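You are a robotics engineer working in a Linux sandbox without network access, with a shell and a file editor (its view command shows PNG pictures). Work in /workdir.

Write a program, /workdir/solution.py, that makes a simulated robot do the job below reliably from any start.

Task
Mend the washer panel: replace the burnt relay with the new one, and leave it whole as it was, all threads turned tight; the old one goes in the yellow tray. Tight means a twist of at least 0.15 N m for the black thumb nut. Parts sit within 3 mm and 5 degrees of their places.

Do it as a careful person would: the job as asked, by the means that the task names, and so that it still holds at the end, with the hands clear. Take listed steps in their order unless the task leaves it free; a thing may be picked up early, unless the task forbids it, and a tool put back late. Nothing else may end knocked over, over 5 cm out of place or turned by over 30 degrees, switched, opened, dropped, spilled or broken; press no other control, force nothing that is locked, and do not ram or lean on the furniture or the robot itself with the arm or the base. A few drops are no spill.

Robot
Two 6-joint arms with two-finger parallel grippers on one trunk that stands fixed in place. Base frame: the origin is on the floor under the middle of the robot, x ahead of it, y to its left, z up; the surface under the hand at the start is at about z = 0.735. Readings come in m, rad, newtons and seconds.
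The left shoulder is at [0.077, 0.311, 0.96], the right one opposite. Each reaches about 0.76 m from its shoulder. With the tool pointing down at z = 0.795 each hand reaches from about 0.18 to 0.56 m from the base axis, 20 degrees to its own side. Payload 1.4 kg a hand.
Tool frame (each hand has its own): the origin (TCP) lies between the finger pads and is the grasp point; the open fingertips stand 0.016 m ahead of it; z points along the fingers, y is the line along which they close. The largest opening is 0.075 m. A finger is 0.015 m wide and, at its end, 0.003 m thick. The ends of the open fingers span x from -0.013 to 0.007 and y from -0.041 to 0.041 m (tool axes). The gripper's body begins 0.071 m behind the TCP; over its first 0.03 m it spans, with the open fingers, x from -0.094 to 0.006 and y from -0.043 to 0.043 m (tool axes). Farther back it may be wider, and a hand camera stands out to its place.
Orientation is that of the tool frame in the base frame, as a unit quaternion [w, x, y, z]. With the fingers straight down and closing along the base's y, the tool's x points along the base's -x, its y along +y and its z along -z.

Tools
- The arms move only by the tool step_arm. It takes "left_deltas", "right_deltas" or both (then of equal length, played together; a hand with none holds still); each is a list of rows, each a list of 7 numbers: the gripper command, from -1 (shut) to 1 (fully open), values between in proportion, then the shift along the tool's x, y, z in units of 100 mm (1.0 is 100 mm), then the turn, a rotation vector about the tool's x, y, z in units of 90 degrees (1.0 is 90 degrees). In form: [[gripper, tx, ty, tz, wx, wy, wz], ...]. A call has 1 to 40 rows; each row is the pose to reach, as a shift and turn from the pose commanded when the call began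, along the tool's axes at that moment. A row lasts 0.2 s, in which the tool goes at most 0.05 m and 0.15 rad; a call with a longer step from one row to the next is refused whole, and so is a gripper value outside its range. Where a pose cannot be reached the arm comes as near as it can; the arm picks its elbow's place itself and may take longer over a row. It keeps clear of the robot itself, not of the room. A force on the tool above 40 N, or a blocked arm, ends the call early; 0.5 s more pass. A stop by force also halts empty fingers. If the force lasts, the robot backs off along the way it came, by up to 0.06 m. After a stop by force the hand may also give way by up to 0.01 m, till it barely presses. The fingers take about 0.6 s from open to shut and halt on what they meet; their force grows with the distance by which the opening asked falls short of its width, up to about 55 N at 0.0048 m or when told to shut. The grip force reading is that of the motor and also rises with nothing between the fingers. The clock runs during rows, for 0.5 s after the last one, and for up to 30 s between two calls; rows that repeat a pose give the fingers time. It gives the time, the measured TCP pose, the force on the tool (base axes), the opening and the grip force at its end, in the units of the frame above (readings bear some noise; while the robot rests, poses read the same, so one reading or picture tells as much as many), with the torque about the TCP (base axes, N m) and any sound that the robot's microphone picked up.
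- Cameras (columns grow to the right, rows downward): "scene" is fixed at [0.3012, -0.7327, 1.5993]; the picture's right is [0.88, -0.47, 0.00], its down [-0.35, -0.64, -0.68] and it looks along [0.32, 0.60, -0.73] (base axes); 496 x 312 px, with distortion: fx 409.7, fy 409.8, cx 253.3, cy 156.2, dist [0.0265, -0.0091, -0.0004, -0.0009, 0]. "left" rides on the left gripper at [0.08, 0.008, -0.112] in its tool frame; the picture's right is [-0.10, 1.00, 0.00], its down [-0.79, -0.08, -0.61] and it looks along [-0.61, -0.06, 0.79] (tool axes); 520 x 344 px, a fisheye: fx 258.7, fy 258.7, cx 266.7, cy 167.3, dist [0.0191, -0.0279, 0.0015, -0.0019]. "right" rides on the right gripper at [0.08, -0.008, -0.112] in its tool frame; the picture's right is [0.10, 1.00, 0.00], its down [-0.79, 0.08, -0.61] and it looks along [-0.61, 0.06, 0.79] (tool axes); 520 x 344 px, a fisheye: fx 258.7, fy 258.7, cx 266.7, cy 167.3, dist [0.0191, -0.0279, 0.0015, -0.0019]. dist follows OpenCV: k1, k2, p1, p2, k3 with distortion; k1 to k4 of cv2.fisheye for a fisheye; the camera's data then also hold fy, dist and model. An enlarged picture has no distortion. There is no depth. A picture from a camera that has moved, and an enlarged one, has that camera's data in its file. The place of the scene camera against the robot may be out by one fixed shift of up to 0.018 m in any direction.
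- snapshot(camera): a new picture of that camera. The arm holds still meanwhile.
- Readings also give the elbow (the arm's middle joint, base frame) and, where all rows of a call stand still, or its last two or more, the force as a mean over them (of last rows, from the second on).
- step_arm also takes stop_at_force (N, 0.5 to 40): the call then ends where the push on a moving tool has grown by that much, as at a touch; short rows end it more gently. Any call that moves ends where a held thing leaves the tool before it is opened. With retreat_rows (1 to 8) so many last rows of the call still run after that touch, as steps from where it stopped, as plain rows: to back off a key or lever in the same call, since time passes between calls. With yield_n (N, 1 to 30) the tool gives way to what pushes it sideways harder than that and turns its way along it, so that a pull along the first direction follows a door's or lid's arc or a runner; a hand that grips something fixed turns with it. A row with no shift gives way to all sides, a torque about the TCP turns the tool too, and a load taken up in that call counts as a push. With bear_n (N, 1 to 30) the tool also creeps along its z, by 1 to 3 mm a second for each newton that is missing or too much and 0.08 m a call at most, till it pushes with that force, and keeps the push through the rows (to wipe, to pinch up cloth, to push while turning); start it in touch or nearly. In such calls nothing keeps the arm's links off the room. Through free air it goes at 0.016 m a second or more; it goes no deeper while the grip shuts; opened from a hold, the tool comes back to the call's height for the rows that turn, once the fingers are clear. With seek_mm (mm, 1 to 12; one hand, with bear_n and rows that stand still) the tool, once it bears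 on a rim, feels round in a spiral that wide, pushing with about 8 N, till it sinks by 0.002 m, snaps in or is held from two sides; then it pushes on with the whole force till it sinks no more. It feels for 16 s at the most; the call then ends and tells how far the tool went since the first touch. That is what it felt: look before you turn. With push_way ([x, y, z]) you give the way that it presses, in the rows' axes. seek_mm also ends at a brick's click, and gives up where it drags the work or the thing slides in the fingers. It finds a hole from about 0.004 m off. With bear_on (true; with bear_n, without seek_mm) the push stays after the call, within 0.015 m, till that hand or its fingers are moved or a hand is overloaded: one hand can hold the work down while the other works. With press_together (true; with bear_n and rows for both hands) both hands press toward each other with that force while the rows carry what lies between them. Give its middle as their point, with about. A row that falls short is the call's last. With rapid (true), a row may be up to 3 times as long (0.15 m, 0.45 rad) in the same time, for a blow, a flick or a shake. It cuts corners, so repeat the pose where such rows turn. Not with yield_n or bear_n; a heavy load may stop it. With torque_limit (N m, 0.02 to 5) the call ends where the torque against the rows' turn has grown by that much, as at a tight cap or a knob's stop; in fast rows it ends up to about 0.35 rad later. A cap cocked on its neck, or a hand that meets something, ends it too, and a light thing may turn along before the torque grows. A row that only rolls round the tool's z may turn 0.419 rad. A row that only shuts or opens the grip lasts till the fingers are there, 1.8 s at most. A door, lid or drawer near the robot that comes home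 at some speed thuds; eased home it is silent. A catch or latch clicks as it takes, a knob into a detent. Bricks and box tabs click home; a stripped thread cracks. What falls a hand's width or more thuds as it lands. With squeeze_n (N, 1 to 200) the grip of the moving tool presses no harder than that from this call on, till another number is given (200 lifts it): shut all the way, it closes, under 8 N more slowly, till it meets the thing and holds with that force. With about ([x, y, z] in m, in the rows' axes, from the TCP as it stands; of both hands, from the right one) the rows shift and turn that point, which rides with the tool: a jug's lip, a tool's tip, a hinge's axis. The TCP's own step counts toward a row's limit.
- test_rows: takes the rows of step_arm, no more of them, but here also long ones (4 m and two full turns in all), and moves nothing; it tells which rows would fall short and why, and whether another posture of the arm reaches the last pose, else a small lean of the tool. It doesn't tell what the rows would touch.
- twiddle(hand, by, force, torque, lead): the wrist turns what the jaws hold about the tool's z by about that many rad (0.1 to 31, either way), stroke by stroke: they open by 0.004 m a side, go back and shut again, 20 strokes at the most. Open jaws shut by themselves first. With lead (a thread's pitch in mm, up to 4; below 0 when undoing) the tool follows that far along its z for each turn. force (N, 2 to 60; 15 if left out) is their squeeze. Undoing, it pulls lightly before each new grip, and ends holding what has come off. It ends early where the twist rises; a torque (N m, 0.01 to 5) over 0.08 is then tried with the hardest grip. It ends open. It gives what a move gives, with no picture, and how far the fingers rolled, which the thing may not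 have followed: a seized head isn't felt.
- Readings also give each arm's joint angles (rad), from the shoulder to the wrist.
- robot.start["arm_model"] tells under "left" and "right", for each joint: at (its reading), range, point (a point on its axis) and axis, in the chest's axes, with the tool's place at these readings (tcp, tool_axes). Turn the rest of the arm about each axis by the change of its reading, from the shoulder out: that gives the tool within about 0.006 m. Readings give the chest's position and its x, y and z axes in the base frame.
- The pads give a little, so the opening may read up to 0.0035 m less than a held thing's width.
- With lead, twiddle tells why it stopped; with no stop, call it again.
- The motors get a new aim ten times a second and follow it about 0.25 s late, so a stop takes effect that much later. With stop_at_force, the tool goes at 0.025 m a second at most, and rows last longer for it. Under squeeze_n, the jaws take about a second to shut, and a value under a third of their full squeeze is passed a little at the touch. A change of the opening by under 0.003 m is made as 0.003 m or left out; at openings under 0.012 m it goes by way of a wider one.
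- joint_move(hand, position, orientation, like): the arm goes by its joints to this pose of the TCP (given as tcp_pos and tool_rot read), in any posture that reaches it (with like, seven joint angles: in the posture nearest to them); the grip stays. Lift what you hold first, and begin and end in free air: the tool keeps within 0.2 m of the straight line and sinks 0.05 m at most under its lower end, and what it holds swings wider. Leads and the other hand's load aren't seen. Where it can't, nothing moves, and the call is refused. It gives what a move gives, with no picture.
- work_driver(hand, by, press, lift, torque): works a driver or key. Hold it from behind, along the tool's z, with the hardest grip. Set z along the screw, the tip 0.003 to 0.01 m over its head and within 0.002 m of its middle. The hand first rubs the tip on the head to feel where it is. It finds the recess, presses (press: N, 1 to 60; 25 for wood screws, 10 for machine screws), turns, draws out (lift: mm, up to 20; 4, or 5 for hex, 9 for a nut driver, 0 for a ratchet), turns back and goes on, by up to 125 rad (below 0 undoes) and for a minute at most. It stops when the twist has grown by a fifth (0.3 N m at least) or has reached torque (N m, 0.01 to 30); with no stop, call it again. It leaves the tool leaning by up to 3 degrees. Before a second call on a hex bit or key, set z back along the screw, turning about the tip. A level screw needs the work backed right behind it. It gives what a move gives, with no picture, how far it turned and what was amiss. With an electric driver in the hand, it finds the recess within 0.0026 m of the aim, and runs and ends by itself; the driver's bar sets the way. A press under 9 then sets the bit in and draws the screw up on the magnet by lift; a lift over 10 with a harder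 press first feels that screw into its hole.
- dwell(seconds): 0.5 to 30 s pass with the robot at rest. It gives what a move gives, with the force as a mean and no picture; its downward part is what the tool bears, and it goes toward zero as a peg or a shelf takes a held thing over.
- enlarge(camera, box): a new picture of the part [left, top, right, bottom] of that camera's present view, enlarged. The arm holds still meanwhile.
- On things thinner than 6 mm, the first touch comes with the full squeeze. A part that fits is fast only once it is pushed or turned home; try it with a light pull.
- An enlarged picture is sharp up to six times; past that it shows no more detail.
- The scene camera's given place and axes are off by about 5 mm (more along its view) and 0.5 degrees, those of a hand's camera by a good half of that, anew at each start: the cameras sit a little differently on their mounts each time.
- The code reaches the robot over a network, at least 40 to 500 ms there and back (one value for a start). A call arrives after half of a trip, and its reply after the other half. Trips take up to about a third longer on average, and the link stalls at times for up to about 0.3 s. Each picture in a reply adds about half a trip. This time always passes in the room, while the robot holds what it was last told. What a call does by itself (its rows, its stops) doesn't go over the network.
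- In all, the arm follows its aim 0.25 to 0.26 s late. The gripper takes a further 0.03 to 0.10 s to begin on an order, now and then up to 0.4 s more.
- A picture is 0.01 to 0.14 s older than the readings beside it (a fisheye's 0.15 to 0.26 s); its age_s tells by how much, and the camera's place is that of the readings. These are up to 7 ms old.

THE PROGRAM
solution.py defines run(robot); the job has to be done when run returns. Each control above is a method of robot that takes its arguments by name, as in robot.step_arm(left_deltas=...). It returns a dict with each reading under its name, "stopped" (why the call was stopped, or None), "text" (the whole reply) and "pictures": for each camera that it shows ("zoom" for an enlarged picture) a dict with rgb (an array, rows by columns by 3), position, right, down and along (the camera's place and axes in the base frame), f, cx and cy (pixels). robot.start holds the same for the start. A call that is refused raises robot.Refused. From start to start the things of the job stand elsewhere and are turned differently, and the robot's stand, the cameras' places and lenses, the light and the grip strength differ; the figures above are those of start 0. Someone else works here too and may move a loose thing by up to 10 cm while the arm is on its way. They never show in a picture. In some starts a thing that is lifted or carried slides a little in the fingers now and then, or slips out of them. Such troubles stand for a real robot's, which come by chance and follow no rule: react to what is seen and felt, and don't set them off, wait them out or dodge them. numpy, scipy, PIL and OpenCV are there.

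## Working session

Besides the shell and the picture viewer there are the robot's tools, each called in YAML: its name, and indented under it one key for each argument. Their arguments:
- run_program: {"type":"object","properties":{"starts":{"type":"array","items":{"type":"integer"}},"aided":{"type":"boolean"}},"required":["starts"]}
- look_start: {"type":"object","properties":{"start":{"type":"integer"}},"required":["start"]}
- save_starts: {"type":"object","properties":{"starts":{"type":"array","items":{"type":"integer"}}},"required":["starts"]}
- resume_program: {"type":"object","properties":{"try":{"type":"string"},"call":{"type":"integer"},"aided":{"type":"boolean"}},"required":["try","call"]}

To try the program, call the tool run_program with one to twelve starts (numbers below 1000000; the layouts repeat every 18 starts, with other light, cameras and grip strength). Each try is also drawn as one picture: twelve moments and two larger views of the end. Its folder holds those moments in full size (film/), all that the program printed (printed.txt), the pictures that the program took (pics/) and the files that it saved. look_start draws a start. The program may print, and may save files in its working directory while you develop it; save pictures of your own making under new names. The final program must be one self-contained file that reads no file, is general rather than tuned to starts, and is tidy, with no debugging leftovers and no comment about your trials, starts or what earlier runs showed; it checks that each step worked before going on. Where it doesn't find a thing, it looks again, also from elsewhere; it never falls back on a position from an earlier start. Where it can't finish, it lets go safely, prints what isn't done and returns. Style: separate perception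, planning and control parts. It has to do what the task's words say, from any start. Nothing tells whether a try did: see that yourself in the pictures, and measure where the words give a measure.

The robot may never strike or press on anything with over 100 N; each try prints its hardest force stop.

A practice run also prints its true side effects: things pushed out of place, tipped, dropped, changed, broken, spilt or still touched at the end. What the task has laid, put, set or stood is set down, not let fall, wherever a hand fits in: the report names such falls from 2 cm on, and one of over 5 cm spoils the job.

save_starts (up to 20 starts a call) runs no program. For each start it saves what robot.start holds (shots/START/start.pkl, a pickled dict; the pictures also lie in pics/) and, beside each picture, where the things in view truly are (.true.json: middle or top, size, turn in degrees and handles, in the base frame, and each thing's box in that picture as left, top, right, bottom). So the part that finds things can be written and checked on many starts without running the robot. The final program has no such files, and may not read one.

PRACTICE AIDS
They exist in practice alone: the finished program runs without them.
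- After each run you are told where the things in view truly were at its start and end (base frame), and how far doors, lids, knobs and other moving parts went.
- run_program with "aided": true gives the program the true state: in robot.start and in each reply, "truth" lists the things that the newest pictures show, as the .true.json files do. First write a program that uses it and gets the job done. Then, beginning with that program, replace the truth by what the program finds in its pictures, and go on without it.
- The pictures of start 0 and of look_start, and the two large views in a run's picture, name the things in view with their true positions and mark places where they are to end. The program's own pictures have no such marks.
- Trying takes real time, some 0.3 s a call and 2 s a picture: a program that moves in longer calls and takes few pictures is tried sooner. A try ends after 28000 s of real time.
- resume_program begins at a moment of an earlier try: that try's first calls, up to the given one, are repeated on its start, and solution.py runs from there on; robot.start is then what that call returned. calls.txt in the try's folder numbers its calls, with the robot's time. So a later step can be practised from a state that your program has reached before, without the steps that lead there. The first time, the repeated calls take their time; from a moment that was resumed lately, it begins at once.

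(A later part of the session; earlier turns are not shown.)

```bash
cd /workdir; cat src/d_scene.py
```

```text
# ======================================================================================
# Perception: what is where
# ======================================================================================

class Part:
    """A loose thing. Its pose is in the board's frame, or in the tool's while a hand holds it.

    It looks the same after a turn by period, and the fingertips take it at the height hold.
    Home is its seat in the housing. Let down there from the height clear, it first meets the
    seat at the height mouth, and it has gone in once it is lower than depth. Lengths are given in mm.
    It is fitted while it is in its seat, and fast while a push fit holds it there.
    """

    def __init__(self, name, solids, period, hold=0, squeeze=0, home=None, clear=0, mouth=0, depth=0):
        self.name, self.solids, self.period, self.squeeze = name, solids, period, squeeze
        self.hold, self.clear, self.mouth, self.depth = hold * MM, clear * MM, mouth * MM, depth * MM
        self.pose = self.home = None if home is None else upright(np.array(home) * MM)
        self.fitted, self.fast = home is not None, False
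        self.hand = None
        self.size = np.ptp(np.vstack([solid.points for solid in solids]), axis=0)

    def where(self):
        return self.hand.tool @ self.pose if self.hand else self.pose


class View:
    """Pictures from one pose of a hand camera."""

    def __init__(self, arm, pictures):
        self.arm, self.pictures = arm, pictures

    @property
    def board(self):
        """The board's frame in the camera's."""
        return self.arm.mount @ inverse(self.arm.tool)

    @property
    def up(self):
        return self.board[:3, 2]


class Scene:
    def __init__(self, arms):
        self.arms = arms
        self.housing = Part('housing', HOUSING, 2 * np.pi, home=(0, 0, 0))
        self.fascia = Part('fascia', FASCIA, 2 * np.pi, 8, 35, (0, 0, 21), 66, 36, 22.5)
        self.knob = Part('knob', KNOB, 0, 7, 50, (0, SHAFT_Y, 45), 69, 57, 48.5)
        self.left_nut = Part('left nut', NUT, 0, 7, 30, (0, STUD_Y, 45), 69, 57, 54)
        self.right_nut = Part('right nut', NUT, 0, 7, 30, (0, -STUD_Y, 45), 69, 57, 54)
        self.hood = Part('hood', HOOD, np.pi, 11, 18, (0, SOCKET_Y, 17), 45, 24.5, 18.5)
        self.old_relay = Part('burnt relay', OLD_RELAY, np.pi, 10, 50, (0, SOCKET_Y, 19), 36, 24)
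        self.new_relay = Part('new relay', NEW_RELAY, np.pi, 10, 50, (0, SOCKET_Y, 19), 36, 24, 21.3)
        self.new_relay.pose, self.new_relay.fitted = None, False
        self.knob.fast = self.old_relay.fast = True
        self.tray = Part('tray', TRAY, np.pi)
        self.parts = [self.housing, self.fascia, self.knob, self.left_nut, self.right_nut, self.hood,
                      self.old_relay, self.new_relay, self.tray]

    def seat(self, part):
        return self.housing.pose @ part.home

    def solids(self, without=()):
        """The solids of the parts whose poses are known."""
        return [solid for part in self.parts if part not in without and part.pose is not None
                for solid in placed(part.solids, part.where())]

    def backdrop(self, view, without=(), board=BOARD):
        """The hands, the board and all parts but some, in the camera's frame."""
        hands = [solid for arm in self.arms for solid in placed(gripper(arm.opening), arm.tool)]
        return placed(hands + board + self.solids(without), view.board)

    def floor(self, place, part):
        """The height of what a loose part would stand on at a place."""
        bases = [self.fascia] * self.fascia.fitted + [self.tray] * (self.tray.pose is not None and part is not self.tray)
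        solids = BOARD + [base.solids[0].moved(base.pose) for base in bases]
        tops = [solid.points[:, 2].max() for solid in solids]
        return max([0.0] + [top for solid, top in zip(solids, tops) if solid.distance(np.r_[place[:2], top]) < 1e-6])

    def lose(self, part):
        """A part is no longer where it was taken to be; the search for it will begin below that place."""
        part.fitted = False
        part.pose = upright([*part.pose[:2, 3], self.floor(part.pose[:3, 3], part)], yaw_of(part.pose))

    # ---- where the hand is

    def look(self, arm, aim, halves):
        """Take pictures about a place and learn from them where the hand is."""
        arm.settle()
        aim = carry(arm.mount @ inverse(arm.tool), aim)
        view = View(arm, [arm.picture(aim, half) for half in halves])
        view.placed = self.place_hand(view)
        return view

    def panel(self):
        """The housing has some play in its nest, and the fascia on its pins."""
        return [self.housing] + [self.fascia] * self.fascia.fitted

    def match_board(self, view, guess, place, turn, reaches, step=7.0):
        """Match the board and the panel on it, from a guess that may be off by so much."""
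        panel = self.panel()
        return fit_shape(view.pictures, BOARD, guess, self.backdrop(view, panel, []), view.up, [place] * 3 + [turn] * 3,
                         reaches, view.arm.tool, step, [placed(part.solids, part.home) for part in panel])

    def place_hand(self, view):
        place, turn = view.arm.calibration.doubt()
        best = self.match_board(view, view.board, 3 * place, 3 * turn, (10, 6, 4, 3))
        if best.share < 0.7:
            marks = BOARD + [solid for part in self.panel() for solid in placed(part.solids, part.home)]
            tilt, roll = np.arange(-9, 9.1, 0.75) * DEG, np.arange(-8, 8.1, 2) * DEG
            other = self.best_of(view, sweep(view.pictures[0], marks, [view.board], self.backdrop(view, self.panel(), []),
                                             view.up, pose(None, [0, 0.03, -0.06]), [0, 0, 0, tilt, tilt, roll], keep=4))
            if other.share > max(0.6, best.share + 0.1) and other.count > 150:
                best = other
                view.arm.calibration.loosen()
        return self.adopt(view, best)

    def best_of(self, view, guesses):
        """The best match of the board from rough guesses."""
        wide, matches = View(view.arm, view.pictures[:1]), []
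        for guess in guesses:
            rough = self.match_board(wide, guess, 0.02, 0.1, (16, 12, 8, 6), 10)
            matches.append(self.match_board(view, rough.pose, 0.01, 0.05, (7, 4, 3)))
        return max(matches, key=lambda match: match.share * np.sqrt(match.count))

    def adopt(self, view, match):
        """Correct the poses of the hand and the panel by a match of the board, if it is a good one."""
        if match.share < 0.55 or match.count < 100:
            return False
        arm, before = view.arm, self.housing.pose
        seen, spread = inverse(match.pose) @ arm.mount, match.spread[:6, :6]
        axes = np.kron(np.eye(2), seen[:3, :3])
        arm.calibration.learn(seen, axes @ spread @ axes.T)
        slides = match.slides + match.spread[6:, :6] @ np.linalg.solve(spread, axes.T @ gap(seen, arm.tool))
        for part, slide in zip(self.panel(), slid(slides)):
            part.pose = slide @ part.home
        for part in self.parts:
            if part.fitted and part not in self.panel():
                part.pose = self.housing.pose @ inverse(before) @ part.pose
        return True

    def find_board(self, arm, aim):
        """Find the panel with nothing but a rough idea of where the board lies."""
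        arm.settle()
        view = View(arm, [arm.picture(carry(arm.mount @ inverse(arm.tool), aim), 165)])
        spots = self.candidates(self.fascia, view, np.zeros(3), 0.3, np.arange(-12, 12.1, 3) * DEG, 3, 0.021, self.parts)
        for spot in spots:
            trial, before = spot @ inverse(self.fascia.pose), arm.calibration.base
            arm.calibration.base = inverse(trial) @ before
            match = self.best_of(view, [view.board @ pose(None, [0, y * MM, 0]) for y in (0, -10, 10, -20, 20, -35, 35)])
            if match.share > 0.65 and match.count > 200:
                return self.adopt(view, match)
            arm.calibration.base = before
        return False

    @staticmethod
    def mount_camera(arm):
        """Find the fingers in the picture, to know just where the camera sits on the hand."""
        picture = arm.picture(arm.mount[:3, 3], 85)
        solids, shifts = gripper(arm.opening), np.arange(-9, 9.1, 1) * MM
        guess = sweep(picture, solids, [arm.mount], [], UP, pose(), [shifts, shifts, shifts[::2], 0, 0, 0], step=5)[0]
        match = fit_shape([picture], solids, guess, [], UP, [0.005] * 3 + [0.002, 0.0005, 0.004], step=3)
        if match.share > 0.6:
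            arm.mount = match.pose
        return match.share > 0.6

    # ---- where a part is

    def measure(self, part, view, T, freedom, reaches=(10, 6, 4, 3)):
        """Match a part near the pose T; the result is in the board's frame."""
        board = view.board
        match = fit_shape(view.pictures[::-1], part.solids, board @ T, self.backdrop(view, [part]), view.up,
                          freedom, reaches, step=4.0)
        match.pose = inverse(board) @ match.pose
        return match

    def refit(self, part, view, freedom):
        """Correct the pose of a held part, which may have slid in the fingers."""
        match = self.measure(part, view, part.where(), freedom)
        if match.share < 0.75:
            board, slides = view.board, np.arange(-9, 9.1, 1.5) * MM
            guess = sweep(view.pictures[-1], part.solids, [board @ part.where()], self.backdrop(view, [part]), view.up,
                          board @ part.hand.tool, [slides, 0, slides, 0, np.arange(-20, 21, 2.5) * DEG, 0], blur=4)[0]
            other = self.measure(part, view, inverse(board) @ guess, freedom)
            match = other if other.share > match.share + 0.15 else match
        if match.share > 0.5 and match.count > 15:
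            part.pose = inverse(part.hand.tool) @ match.pose

    def offset(self, part, view):
        """How far a part on the panel is from its seat, as a nudge; None if it is not seen there."""
        seat, matches = self.seat(part), []
        for rise in (0, 3 * MM, 6 * MM):
            matches.append(self.measure(part, view, shifted(seat, UP * rise),
                                        [0.6 * MM, 0.6 * MM, 3 * MM, 0.03, 0.03, 0.02 if part.period else 1e-5]))
        best = max(matches, key=lambda match: match.share)
        return gap(best.pose, seat) if best.share > 0.5 and best.count > 15 else None

    def candidates(self, part, view, centre, radius, yaws, keep, floor, without):
        """Poses at which a patch of the part's colour and outline shows that nothing else accounts for."""
        picture, others = view.pictures[0], self.backdrop(view, without)
        cell, body = max(1.2 * MM, part.size[1] / 100), part.solids[0]
        marks = np.arange(-radius, radius, cell)
        grid = np.stack(np.meshgrid(centre[0] + marks, centre[1] + marks, [floor + part.size[2]], indexing='ij'), -1)[:, :, 0]
        points = carry(view.board, grid)
        pixels = picture.pixels(points)
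        shown = ((pixels > 0) & (pixels < picture.size - 1)).all(2) & (points[..., 2] > 0.03)
        seen = picture.colours(pixels) * white_balance(picture, others, view.up)
        if body.shiny:
            score = circles(seen, 0.47 * part.size[0] / cell) * shown
            turn = np.zeros(score.shape)
        else:
            _, which, normal = cast(others, picture.rays(pixels.reshape(-1, 2)))
            usual = likeness(seen, shade(others, which, normal, view.up).reshape(seen.shape))
            alike = shown * likeness(seen, body.colour)
            score, turn = blobs(np.float32(alike / (alike + cv2.dilate(usual, np.ones((3, 3))) + 0.2)),
                                body.points[:, :2] / cell, yaws)
        return [upright(grid[at] - UP * part.size[2], turn[at]) for at in peaks(score, keep)]

    def spot(self, part, view, centre, radius):
        """Find a loose part that stands within a radius of a place."""
        floor, gains = self.floor(centre, part), white_balance(view.pictures[0], self.backdrop(view), view.up)
        yaws = (0 if part.pose is None else yaw_of(part.pose)) + np.arange(-90, 90, 5) * DEG * (part.period > 0)
        mark, best = 0.6, None
        for T in self.candidates(part, view, centre, radius + part.size[1], np.unique(yaws), 4, floor, [part]):
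            aim = carry(view.board @ T, UP * part.size[2] / 2)
            half = int(view.arm.camera_data['f'] * (part.size[1] * 0.7 + 0.012) / np.linalg.norm(aim))
            close = View(view.arm, [view.arm.picture(aim, max(half, 35))] if half < 130 else view.pictures[:1])
            match = self.stand(part, close, T)
            if match.count > 25 and match.share > mark and self.colour_fits(part, close, match.pose, gains):
                mark, best = match.share, self.same_way_round(part, close, match.pose)
                if mark > 0.7:
                    break
        if best is not None:
            part.pose = best
        return best is not None

    def stand(self, part, view, T):
        """The best match of a part that shows about where it would at T, on whatever lies there."""
        picture, board, others = view.pictures[0], view.board, self.backdrop(view, [part])
        sight = T[:3, 3] + UP * part.size[2] - inverse(board)[:3, 3]
        blur, small = max(2.5, MM * picture.f / np.linalg.norm(sight)), part.size[1] < FULL_OPENING
        across, along = (np.arange(-count, count + 1) * 1.5 * MM for count in ((9, 9) if small else (16, 45)))
        turns = np.arange(-90, 90, 15) * DEG if part.period and small else [0]
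        matches = []
        for height in {self.floor(T[:3, 3] + 0.01 * level(k * np.pi / 2), part) for k in range(4)}:
            guess = board @ shifted(T, sight * (height - T[2, 3]) / sight[2])
            guess = sweep(picture, part.solids, [guess @ upright([0, 0, 0], turn) for turn in turns], others, view.up,
                          guess, [across, along, 0, 0, 0, np.array([0, -5, 5]) * DEG if part.period else 0],
                          step=2 * blur, blur=blur)[0]
            matches.append(self.measure(part, view, inverse(board) @ guess,
                                        [0.004, 0.004, 0.0005, 0.002, 0.002, 0.1 if part.period else 1e-5], (14, 9, 6, 5)))
        grounded = [abs(match.pose[2, 3] - self.floor(match.pose[:3, 3], part)) < 3 * MM for match in matches]
        return matches[np.argmax([match.share for match in matches] + 0.15 * np.array(grounded))]

    def colour_fits(self, part, view, T, gains):
        """Whether what shows of a part at T has its colour, in the light or in the shade."""
        picture, body = view.pictures[0], part.solids[0]
        top = body.frame() * [1, 1, 0]
        points = carry(view.board @ T, np.vstack([top * s + UP * body.points[:, 2].max() for s in (0.4, 0.6, 0.8)]))
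        pixels = picture.pixels(points)
        shown = cast(self.backdrop(view, [part]), picture.rays(pixels))[0] > points[:, 2]
        if body.shiny or not shown.any():
            return body.shiny
        seen = picture.colours(pixels[None])[0][shown] * gains
        return np.median(np.maximum(likeness(seen, body.colour), likeness(seen, 0.7 * body.colour))) > 0.1

    def same_way_round(self, part, view, T):
        """Of a part's two look-alike poses, the one that its print or its last pose tells."""
        if part is self.new_relay:
            flip = not lettering_upright(view.pictures[-1], view.board @ T, part.size[2])
        else:
            flip = part.period == np.pi and part.pose is not None and abs(yaw_of(inverse(part.pose) @ T)) > np.pi / 2
        return upright(T[:3, 3], yaw_of(T) + np.pi * flip)
```

```bash
cd /workdir; cat src/e_model.py src/f_plan.py
```

```text
# ======================================================================================
# Planning: arm kinematics and their calibration
# ======================================================================================

JOINTS = [0, 1, 3, 4, 5, 6]          # the six that move, among the seven read


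class Chain:
    """The arm as its motors read it, in the robot's base frame."""

    def __init__(self, start, side):
        model, chest = start['arm_model'][side], np.array(start['chest position'])
        self.rest = np.array(model['at'])[JOINTS]
        self.limits = np.array(model['range'])[JOINTS]
        self.points = np.array(model['point'])[JOINTS] + chest
        axes = np.array(model['axis'])[JOINTS]
        self.axes = axes / np.linalg.norm(axes, axis=1)[:, None]
        self.skews = [skew(axis) for axis in self.axes]
        self.tool = pose(squared(np.array(model['tool_axes']).T), np.array(model['tcp']) + chest)

    def links(self, q):
        """The tool's pose, a point on each joint's axis, and the axes."""
        R, t, points, axes = np.eye(3), np.zeros(3), [], []
        for point, axis, K, angle in zip(self.points, self.axes, self.skews, q - self.rest):
            points.append(R @ point + t)
            axes.append(R @ axis)
            turn = np.eye(3) + np.sin(angle) * K + (1 - np.cos(angle)) * K @ K
            t = t + R @ (point - turn @ point)
            R = R @ turn
        return pose(R, t) @ self.tool, np.array(points), np.array(axes)

    def forward(self, q):
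        """The tool's pose and the Jacobian."""
        T, points, axes = self.links(q)
        return T, np.vstack([np.cross(axes, T[:3, 3] - points).T, axes.T])


def solve_joints(forward, target, q):
    """Joint angles near q that give the target pose, or None."""
    q = np.array(q, float)
    for _ in range(25):
        T, J = forward(q)
        error = gap(target, T)
        if np.abs(error).max() < 1e-5:
            return q
        change = np.linalg.solve(J.T @ J + 1e-6 * np.eye(6), J.T @ error)
        q += change * min(1, 0.4 / np.abs(change).max())
    return None


class Calibration:
    """Kalman filter for where the tool truly is in the board's frame.

    The state holds the joints' offsets, the shift and turn of the arm's foot, the play of
    each joint, and a local remainder that is forgotten as the arm moves on.
    """
    OFFSET, FOOT, PLAY, LOCAL = (slice(6 * k, 6 * k + 6) for k in range(4))
    LOCAL_SPREAD = np.array([0.8 * MM] * 3 + [0.004] * 3)
    PLAY_WIDTH = np.array([0.004, 0.002, 0.002, 0.002, 0.002, 0.002])

    def __init__(self, chain, base, q):
        self.chain, self.base, self.q = chain, base, q
        self.slack = np.zeros(6)
        self.state = np.zeros(24)
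        self.state[self.PLAY] = [-0.003, 0, 0, 0, -0.001, -0.001]
        self.spread = np.diag(np.r_[[0.02, 0.02, 0.02, 0.05, 0.05, 0.06], [0.03, 0.03, 0.015], [0.01, 0.01, 0.05],
                                    [0.002] * 6, self.LOCAL_SPREAD] ** 2)

    def follow(self, q):
        """Take note that the motors have gone to q."""
        self.slack = np.clip(self.slack + (q - self.q) / self.PLAY_WIDTH, -1, 1)
        kept = np.ones(24)
        kept[self.LOCAL] = np.exp(-np.linalg.norm((q - self.q) * [3, 3, 3, 2, 2, 1]))
        self.state *= kept
        self.spread *= np.outer(kept, kept)
        self.spread[self.LOCAL, self.LOCAL] += np.diag(self.LOCAL_SPREAD ** 2 * (1.02 - kept[-1] ** 2))
        self.q = q

    def loosen(self):
        """Allow that the board has been shifted."""
        self.spread[self.FOOT, self.FOOT] += np.diag([0.005, 0.005, 0, 0, 0, 0.01]) ** 2

    def forward(self, q):
        x = self.state
        T, J = self.chain.forward(q + x[self.OFFSET] + x[self.PLAY] * self.slack)
        base = self.foot()
        return nudged(base @ T, x[self.LOCAL]), np.vstack([base[:3, :3] @ J[:3], base[:3, :3] @ J[3:]])

    def foot(self):
        """The robot's base frame in the board's."""
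        return twist(self.state[self.FOOT]) @ self.base

    def balls(self, q, opening):
        """Centres and radii of balls that cover the hand and the forearm."""
        T, points, axes = self.chain.links(q + self.state[self.OFFSET])
        fingers = [(x, side * (y + opening / 2 / MM), z, r) for x, y, z, r in FINGER_BALLS for side in (-1, 1)]
        hand = np.array(fingers + BODY_BALLS) * MM
        motor = axes[4] * np.sign(axes[4] @ (points[4] - points[5]))
        arm = [points[4] - 0.02 * motor, points[4] + 0.025 * motor, points[3] - 0.02 * axes[3], points[3] + 0.02 * axes[3],
               *[points[3] + s * (points[2] - points[3]) for s in (0.2, 0.4, 0.6)]]
        centres = carry(self.foot(), np.vstack([carry(T, hand[:, :3]), arm]))
        return centres, np.r_[hand[:, 3], [0.036] * len(arm)]

    def _sensitivity(self):
        T, J = self.forward(self.q)
        foot = np.eye(6)
        foot[:3, 3:] = -skew(T[:3, 3])
        return T, np.hstack([J, foot, J * self.slack, np.eye(6)])

    def doubt(self):
        """How far off the tool's place and its turn may be."""
        _, H = self._sensitivity()
        variance = np.diag(H @ self.spread @ H.T)
        return np.sqrt(variance[:3].max()), np.sqrt(variance[3:].max())

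    def learn(self, seen, spread):
        """Take in a seen tool pose with its covariance, in the board's axes."""
        before = self.state.copy()
        for _ in range(3):
            T, H = self._sensitivity()
            gain = self.spread @ H.T @ np.linalg.inv(H @ self.spread @ H.T + spread)
            self.state = before + gain @ (gap(seen, T) + H @ (self.state - before))
        self.spread -= gain @ H @ self.spread
        self.spread = (self.spread + self.spread.T) / 2


# ======================================================================================
# Planning: poses, forces and clearance
# ======================================================================================

TIP = np.array([0.0, 0.0, 0.016])
LEANS = np.array([15, 20, 25, 30, 10, 36, 43, 50]) * DEG        # in the order of preference
HEAD_ROOM = 0.05 * UP
EASY_BEND = 0.85                 # rad; with a straighter elbow the hand is hard to place
MOST_FORCE = 36.5                # N; past these three limits the robot takes the arm for blocked
MOST_GIVE = 0.135                # m by which a command lies beyond the tool
MOST_LAG = 0.162                 # rad by which the shoulder trails its command


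def aimed(place, yaw, lean, toward=None, point=TIP):
    """The tool pointing down, turned by yaw, then leant to point toward a bearing, with its point at a place."""
    toward = yaw if toward is None else toward
    R = rotation(lean * level(toward - np.pi / 2)) @ rotation(UP * yaw) @ np.diag([-1.0, 1, -1])
    return pose(R, np.array(place) - R @ point)


def apart(one, other):
    """The least distance between two sets of balls."""
    return (np.linalg.norm(one[0][:, None] - other[0], axis=2) - one[1][:, None] - other[1]).min()


def fingers_clear(T, opening, solids, margin):
    points = carry(T, np.vstack([solid.frame() for solid in gripper(opening)[2:]]))
    return all(solid.distance(points).min() > margin for solid in solids)


def safe_height(start, end, radius, solids):
    """The top of what stands near a straight way."""
    low, high = np.minimum(start, end)[:2] - radius, np.maximum(start, end)[:2] + radius
    return max([0.0] + [solid.points[:, 2].max() for solid in solids
                        if (solid.points[:, :2].max(0) > low).all() and (solid.points[:, :2].min(0) < high).all()])


def lookout(arm, place, distance=0.19):
    """A pose from which the camera has a place and its surroundings in view."""
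    for nearer, lean in itertools.product((0, 0.04, 0.08, 0.14), np.array([10, 20, 30]) * DEG):
        yaw = arm.bearing_of(place)
        T = aimed(place - nearer * level(yaw), yaw / 2, lean, point=distance * UP)
        if arm.reaches(T) and carry(inverse(arm.calibration.foot()), T[:3, 3])[0] > 0.19:
            return T
    return None


class Grip:
    """The tool's pose in a part's frame, the part's width there, and the opening that goes round it."""

    def __init__(self, tool, width):
        self.tool, self.width = tool, width
        self.opening = min(FULL_OPENING, width + 0.018)


def plan_grip(arm, part, goals, yaws, obstacles):
    """The best grip that the arm can take where the part is and at one of the goals, or None.

    The hand leans only about the line along which it closes, so the part stays upright.
    """
    def bend(T, grip, margin):
        tool = T @ grip.tool
        low = arm.bend(tool)
        return low and fingers_clear(tool, grip.opening, obstacles, margin) and min(low, arm.bend(shifted(tool, HEAD_ROOM)))

    if yaws is None:
        turns = np.arange(4) * 90 * DEG if part.period else np.arange(-180, 180, 15) * DEG
        yaws = sorted(turns, key=lambda yaw: abs(wrap(yaw + yaw_of(part.pose) - arm.bearing_of(part.pose[:3, 3]))))
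    offsets = (0, 0.015, 0.03) if part.size[1] > FULL_OPENING else (0,)
    for margin, yaw in itertools.product((2 * MM, -1.5 * MM), yaws):
        width, best, mark = part.size[1] if abs(np.cos(yaw)) > 0.5 else part.size[0], None, -1.0
        for lean, offset in itertools.product(LEANS, offsets) if width < FULL_OPENING else ():
            grip = Grip(aimed(part.hold * UP - offset * level(yaw), yaw, lean), width)
            cost = 0.7 * abs(lean - LEANS[0]) + 7 * offset
            here = EASY_BEND - cost > mark and bend(part.pose, grip, margin)
            there = here and next(filter(None, (bend(T, grip, margin) for T in goals)), 0)
            if there and min(here, there, EASY_BEND) - cost > mark:
                best, mark = grip, min(here, there, EASY_BEND) - cost
        if best is not None:
            return best
    return None


def plan_stroke(arm, centre):
    """The tool's pose about a nut's centre in mid stroke, and how far it can swing to either side."""
    best, mark = None, -1.0
    for swing, lean in itertools.product(np.array([75, 62, 50, 35]) * DEG, LEANS[:4]):
        T = aimed(np.zeros(3), arm.bearing_of(centre), lean)
        bend = min(arm.bend(upright(centre + rise * UP, angle) @ T) for angle in (-swing, 0, swing) for rise in (0, 0.03))
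        worth = min(bend, EASY_BEND) - 0.5 * lean + 0.35 * swing
        if bend and worth > mark:
            best, mark = (T, swing), worth
    if best is None:
        raise Trouble('no way to turn the nut')
    return best


def plan_force(arm, q, point, wanted, give=MOST_GIVE):
    """A force with up to the wanted upward part (below 0: downward) that the soft arm can exert.

    Slanting it toward the line from the shoulder takes load off the joints, so it is
    slanted as little as will do.
    """
    T, J = arm.calibration.forward(q)
    bearing, best = arm.bearing_of(T[:3, 3]), np.zeros(3)
    for slant, share in [(0, 0), *itertools.product((0.08, 0.16, 0.24, 0.32, 0.4), (0, 0.5, 1))]:
        way = np.sign(wanted) * (UP - slant * level(share * bearing))
        lag = arm.bearing(q, way, point)
        force = way * min(abs(wanted), give / np.linalg.norm(J[:3] @ lag), MOST_LAG / abs(lag[1]),
                          MOST_FORCE / np.linalg.norm(way))
        if abs(force[2]) > abs(best[2]) + 0.3:
            best = force
    return best


def plan_helper(helper, places, puller, q_pull, width):
    """The pose in which the helper's shut fingers hold the panel down best beside the pulling hand."""
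    pull = plan_force(puller, q_pull, TIP, MOST_FORCE)
    sprung = [puller.calibration.balls(q_pull + puller.bearing(q_pull, pull * s, TIP), width) for s in (0, 0.3, 0.6, 1)]
    side, best, mark = puller.outward, None, 0.0
    for place, yaw, lean, toward in itertools.product(places, (-40, -15, 15), (8, 15, 22, 29), (0, 30, 60)):
        bearing = helper.bearing_of(place)
        T = aimed(place, bearing + side * yaw * DEG, lean * DEG, bearing + side * toward * DEG)
        q = helper.solve(T)
        if q is None or not helper.reaches(shifted(T, 0.02 * UP)):
            continue
        push = plan_force(helper, q, TIP, -MOST_FORCE)
        worth = (-push[2] - 0.3 * abs(push[1]) - 0.1 * abs(push[0])) * (0.135 + side * place[1])
        if worth > mark:
            room = min(apart(helper.calibration.balls(q, 0), balls) for balls in sprung)
            aim_room = apart(helper.calibration.balls(q + helper.bearing(q, push, TIP), 0), sprung[0])
            if min(room, aim_room) > 0.014:
                best, mark = T, worth
    if best is None:
        raise Trouble('no room for a second hand on the panel')
    return best


def free_spots(part, place, yaws, others):
    """Poses on the mat, nearest to a place first, at which a part has room for itself and the fingers."""
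    spots = []
    for dx, dy in sorted(itertools.product((0, -0.04, -0.08), (0, 0.03, -0.03, 0.06, -0.06, 0.1, -0.1)),
                         key=lambda shift: np.hypot(*shift)):
        for yaw in yaws:
            T = upright(np.array([place[0] + dx, place[1] + dy, 0]), yaw)
            points = carry(T, np.vstack([solid.frame() for solid in part.solids]))
            if safe_height(points.min(0), points.max(0), 0.025, others) == 0:
                spots.append(T)
    return spots
```

```bash
cd /workdir; cat src/g_arm.py
```

```text
# ======================================================================================
# Control: one arm
# ======================================================================================

ROUGH_BOARD = np.array([0.5, 0.0, 0.735])                        # in the robot's base frame
STIFFNESS = np.array([80.0, 80.0, 80.0, 10.0, 10.0, 10.0])       # N m per rad of each joint


class Arm:
    """Moves by joint commands that make up for the joints' friction and softness."""

    def __init__(self, robot, side):
        self.robot, self.side = robot, side
        self.outward = 1 if side == 'left' else -1
        self.chain = Chain(robot.start, side)
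        self.calibration = self.partner = None
        self.friction = np.array([0.006, 0.026, 0.016, 0.010, 0.011, 0.011])     # rad of command
        self.sag = np.zeros(6)
        self.width = FULL_OPENING
        self.load, self.heard = None, ''
        self.read(robot.start)
        self.command = self.q.copy()
        self.calibration = Calibration(self.chain, pose(None, -ROUGH_BOARD), self.q)
        self.camera_data = robot.start['pictures'][side]
        self.mount = inverse(camera_pose(self.camera_data)) @ self.chain.forward(self.q)[0]

    def read(self, reply):
        self.reading = {name: reply[f'{self.side}_{key}']
                        for name, key in (('position', 'tcp_pos'), ('orientation', 'tool_rot'), ('like', 'joint angles'))}
        q = np.array(self.reading['like'])[JOINTS]
        T, J = self.chain.forward(q)
        miss = np.array(self.reading['position']) - T[:3, 3]
        self.q = q + J[:3].T @ np.linalg.solve(J[:3] @ J[:3].T + 0.02 * np.eye(3), miss)
        self.opening = reply[f'{self.side}_opening']
        self.force = np.array(reply[f'{self.side}_ft_force'])
        self.heard += str(reply.get('heard', ''))
        if self.calibration:
            self.calibration.follow(self.q)

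    def take_in(self, reply):
        """Read a reply for both arms; False if the call was stopped, which ends the push of both."""
        self.read(reply)
        self.partner.read(reply)
        if reply['stopped']:
            self.command, self.partner.command = self.q.copy(), self.partner.q.copy()
        if self.emptied():
            raise Trouble(f'the {self.side} hand has lost what it held')
        return not reply['stopped']

    def emptied(self):
        return self.load is not None and self.opening < self.load - 0.007

    def heard_of(self, *sounds):
        return any(sound in self.heard for sound in sounds)

    @property
    def tool(self):
        return self.calibration.forward(self.q)[0]

    @property
    def tip(self):
        return carry(self.tool, TIP)

    def is_at(self, target, sideways=6 * MM, height=5.5 * MM):
        error = self.tip - carry(target, TIP)
        return np.linalg.norm(error[:2]) < sideways and abs(error[2]) < height

    def bearing_of(self, place):
        """The way from the shoulder to a place."""
        way = place - carry(self.calibration.foot(), self.chain.points[0])
        return np.arctan2(way[1], way[0])

    def solve(self, target):
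        """Joint angles, well within their limits, for a pose of the tool, or None."""
        bearing = self.bearing_of(target[:3, 3])
        roll = wrap(bearing - np.arctan2(-target[0, 1], target[1, 1]))
        q = solve_joints(self.calibration.forward, target, [-bearing, 0.6, 1.3, 1.0, np.pi / 2, roll])
        return q if q is not None and self.within_limits(q, 0.15) else None

    def reaches(self, target):
        return self.solve(target) is not None

    def bend(self, target):
        """How far the elbow is bent with the tool at a pose; 0 if that is out of reach."""
        q = self.solve(target)
        return 0.0 if q is None else q[2]

    def joints_for(self, target, near=None):
        q = solve_joints(self.calibration.forward, target, self.q if near is None else near)
        if q is None or not self.within_limits(q, 0.02):
            raise Trouble(f'the {self.side} hand cannot reach {target[:3, 3].round(3)}')
        return q

    def within_limits(self, q, margin):
        low, high = self.chain.limits.T
        return bool((q > low + margin).all() and (q < high - margin).all() and q[2] > 0.3 + margin)

    def play(self, commands, widths=None, **options):
        """Send joint commands as rows, adding rows where a step would be too long."""
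        widths = [self.width] * len(commands) if widths is None else widths
        low, high = self.chain.limits.T
        low = np.maximum(low + 0.005, [-9, -9, 0.3, -9, -9, -9])
        steps, last = [], self.command
        for q, width in zip(commands, widths):
            q = np.clip(q, low, high - 0.005)
            move = gap(self.chain.forward(q)[0], self.chain.forward(last)[0])
            count = int(max(np.linalg.norm(move[:3]) / 0.044, np.linalg.norm(move[3:]) / 0.14) / (3 if options.get('rapid') else 1)) + 1
            steps += [(last + (q - last) * (k + 1) / count, width) for k in range(count)]
            last = q
        for first in range(0, len(steps), 40):
            origin, rows = inverse(self.chain.forward(self.command)[0]), []
            for q, width in steps[first:first + 40]:
                row = origin @ self.chain.forward(q)[0]
                rows.append([float(v) for v in (np.clip(2 * width / FULL_OPENING - 1, -1, 1), *row[:3, 3] * 10,
                                                *turn_of(row[:3, :3]) / (np.pi / 2))])
            reply = self.robot.step_arm(**{f'{self.side}_deltas': rows}, **options)
            self.command, self.width = q, width
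            if not self.take_in(reply):
                return False
            if any('out of reach' in key for key in reply):
                self.restart()
                return False
        return True

    def restart(self):
        """Make the measured pose the commanded one, whatever the command was; False if that is refused."""
        try:
            reply = self.robot.joint_move(hand=self.side, **self.reading)
        except self.robot.Refused:
            return False
        self.command = self.q.copy()
        self.take_in(reply)
        return True

    def settle(self):
        for _ in range(5):
            before = self.q
            self.take_in(self.robot.dwell(seconds=0.5))
            if np.abs(self.q - before).max() < 0.004:
                break

    def lead(self, path, start=None):
        """Commands that run ahead of a joint path by the friction of the joints that move."""
        moves = np.diff([self.q if start is None else start, *path], axis=0)
        return np.array(path) + self.sag + self.friction * np.clip(moves / 0.0004, -1, 1)

    def follow(self, path, free=True):
        """Go along a joint path and come to rest at its end, or give False. A move in free air teaches the friction."""
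        before, commands = self.q, self.lead(path)
        end, ahead = path[-1], commands[-1] - path[-1] - self.sag
        arrived = self.play([*commands, commands[-1], commands[-1], end + self.sag + 0.3 * ahead])
        if arrived and free:
            last = end - (path[-8] if len(path) >= 8 else before)
            sliding = (np.abs(ahead) > 0.99 * self.friction) & (last * np.sign(ahead) > 0.015)
            miss = sliding * np.clip(end - self.q, -0.008, 0.008)
            self.friction = np.maximum(self.friction + 0.15 * miss * np.sign(ahead), 0.002)
            self.sag += 0.15 * miss
        return arrived

    def line(self, target, pace=0.01, start=None):
        """The joint path of a straight move of the tool, easing in and out."""
        path = [self.q if start is None else start]
        here = self.calibration.forward(path[0])[0]
        move = gap(target, here)
        for s in eased(int(1.5 * max(np.linalg.norm(move[:3]) / pace, np.linalg.norm(move[3:]) / (4 * pace))) + 2):
            path.append(self.joints_for(nudged(here, move * s), path[-1]))
        return path[1:]

    def arc(self, target, start, pace=0.03):
        """The path of a move that is straight in the joints."""
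        end = self.solve(target)
        if end is None:
            raise Trouble(f'the {self.side} hand cannot reach {target[:3, 3].round(3)}')
        way = np.linalg.norm(target[:3, 3] - self.calibration.forward(start)[0][:3, 3])
        return [start + (end - start) * s for s in eased(int(1.5 * max(way, np.abs(end - start).max() / 3) / pace) + 2)]

    def lift(self, height, pace=0.01):
        """The path straight up, or that of the shoulder alone where the arm would be overstretched."""
        try:
            return self.line(shifted(self.tool, UP * height), pace)
        except Trouble:
            return [self.q + np.eye(6)[1] * height / self.swing(TIP)[2] * s for s in eased(6)]

    def rise(self, height, pace=0.01):
        self.follow(self.lift(height, pace), free=False)

    def glide(self, target, pace=0.01, free=True):
        self.follow(self.line(target, pace), free)

    def trim(self, target, point, tolerance, height=1.5 * MM, tries=6, spin=0.025):
        """Bring a point of the tool to its place in the target by short pushes on single joints."""
        goal, boost = carry(target, point), np.zeros(6)
        for _ in range(tries):
            T, J = self.calibration.forward(self.q)
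            J = np.vstack([J[:3] - skew(T[:3, :3] @ point) @ J[3:], J[3:]])
            error = np.r_[goal - carry(T, point), gap(target, T)[3:]]
            flat, turn = np.linalg.norm(error[:2]), np.linalg.norm(error[3:])
            if flat < tolerance and abs(error[2]) < height and turn < 0.025 and abs(error[5]) < spin:
                return True
            coarse = flat > 3 * MM or abs(error[2]) > height or turn > 0.025
            used = np.array([coarse] * 3 + [True] * 3)
            weight = np.array([1, 1, 0.7 * coarse, 0.05, 0.05, 0.05])
            A = J * weight[:, None] * used
            wanted = np.linalg.solve(A.T @ A + 0.02 ** 2 * np.eye(6), A.T @ (error * weight))
            way = np.sign(wanted) * (np.abs(wanted) > [0.002, 0.002, 0.003, 0.0009, 0.0012, spin / 3])
            before, push = self.q, np.abs(way) * wanted + way * (self.friction + boost)
            self.play([before + self.sag + push * s for s in (0.6, 1, 1, 1, 0.3)])
            stuck = (way != 0) & ((self.q - before) * way < 0.3 * np.abs(wanted))
            boost = np.where(stuck, boost + 0.002, 0.0)
        return False

    def swing(self, point):
        """How a point of the tool moves for each radian of the shoulder's lift."""
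        T, J = self.calibration.forward(self.q)
        return J[:3, 1] + np.cross(J[3:, 1], T[:3, :3] @ point)

    def dip(self, point, depth):
        """Lower a point of the tool by the shoulder alone, so that no other joint's friction leads it astray."""
        move = np.eye(6)[1] * depth / -self.swing(point)[2]
        commands = self.lead([self.q + move * s for s in (0.3, 0.6, 0.85, 1)])
        self.play([*commands, commands[-1]])

    def set_width(self, width, squeeze=None):
        self.load = None
        self.play([self.command], [width], **({} if squeeze is None else {'squeeze_n': squeeze}))

    def ramp(self, command, rows):
        return self.play([self.command + (command - self.command) * s for s in eased(rows)])

    def relax(self):
        """Take all push off the motors."""
        lag = np.abs(self.command - self.q).max()
        if lag < 0.1 or not self.restart():
            self.ramp(self.q + self.sag, 2 + int(lag / 0.05))

    def bearing(self, q, force, point, torque=(0, 0, 0)):
        """How far the commands must lie beyond q for the tool to exert a force at a point of its own."""
        T, J = self.calibration.forward(q)
        return J.T @ np.r_[force, np.cross(T[:3, :3] @ point, force) + torque] / STIFFNESS

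    def picture(self, aim, half):
        """An enlarged picture about a point in the camera's frame; half is its half width in px."""
        data = self.camera_data
        off = np.hypot(aim[0], aim[1]) + 1e-9
        centre = np.array([data['cx'], data['cy']]) + data['f'] * np.arctan2(off, aim[2]) * aim[:2] / off
        centre = np.clip(centre, half, np.array(data['rgb'].shape[1::-1]) - half)
        frame = [int(v) for v in (*(centre - half), *(centre + half))]
        return Picture(self.robot.enlarge(camera=self.side, box=frame)['pictures']['zoom'])


def eased(count):
    s = np.arange(1, count + 1) / count
    return s * s * (3 - 2 * s)
```

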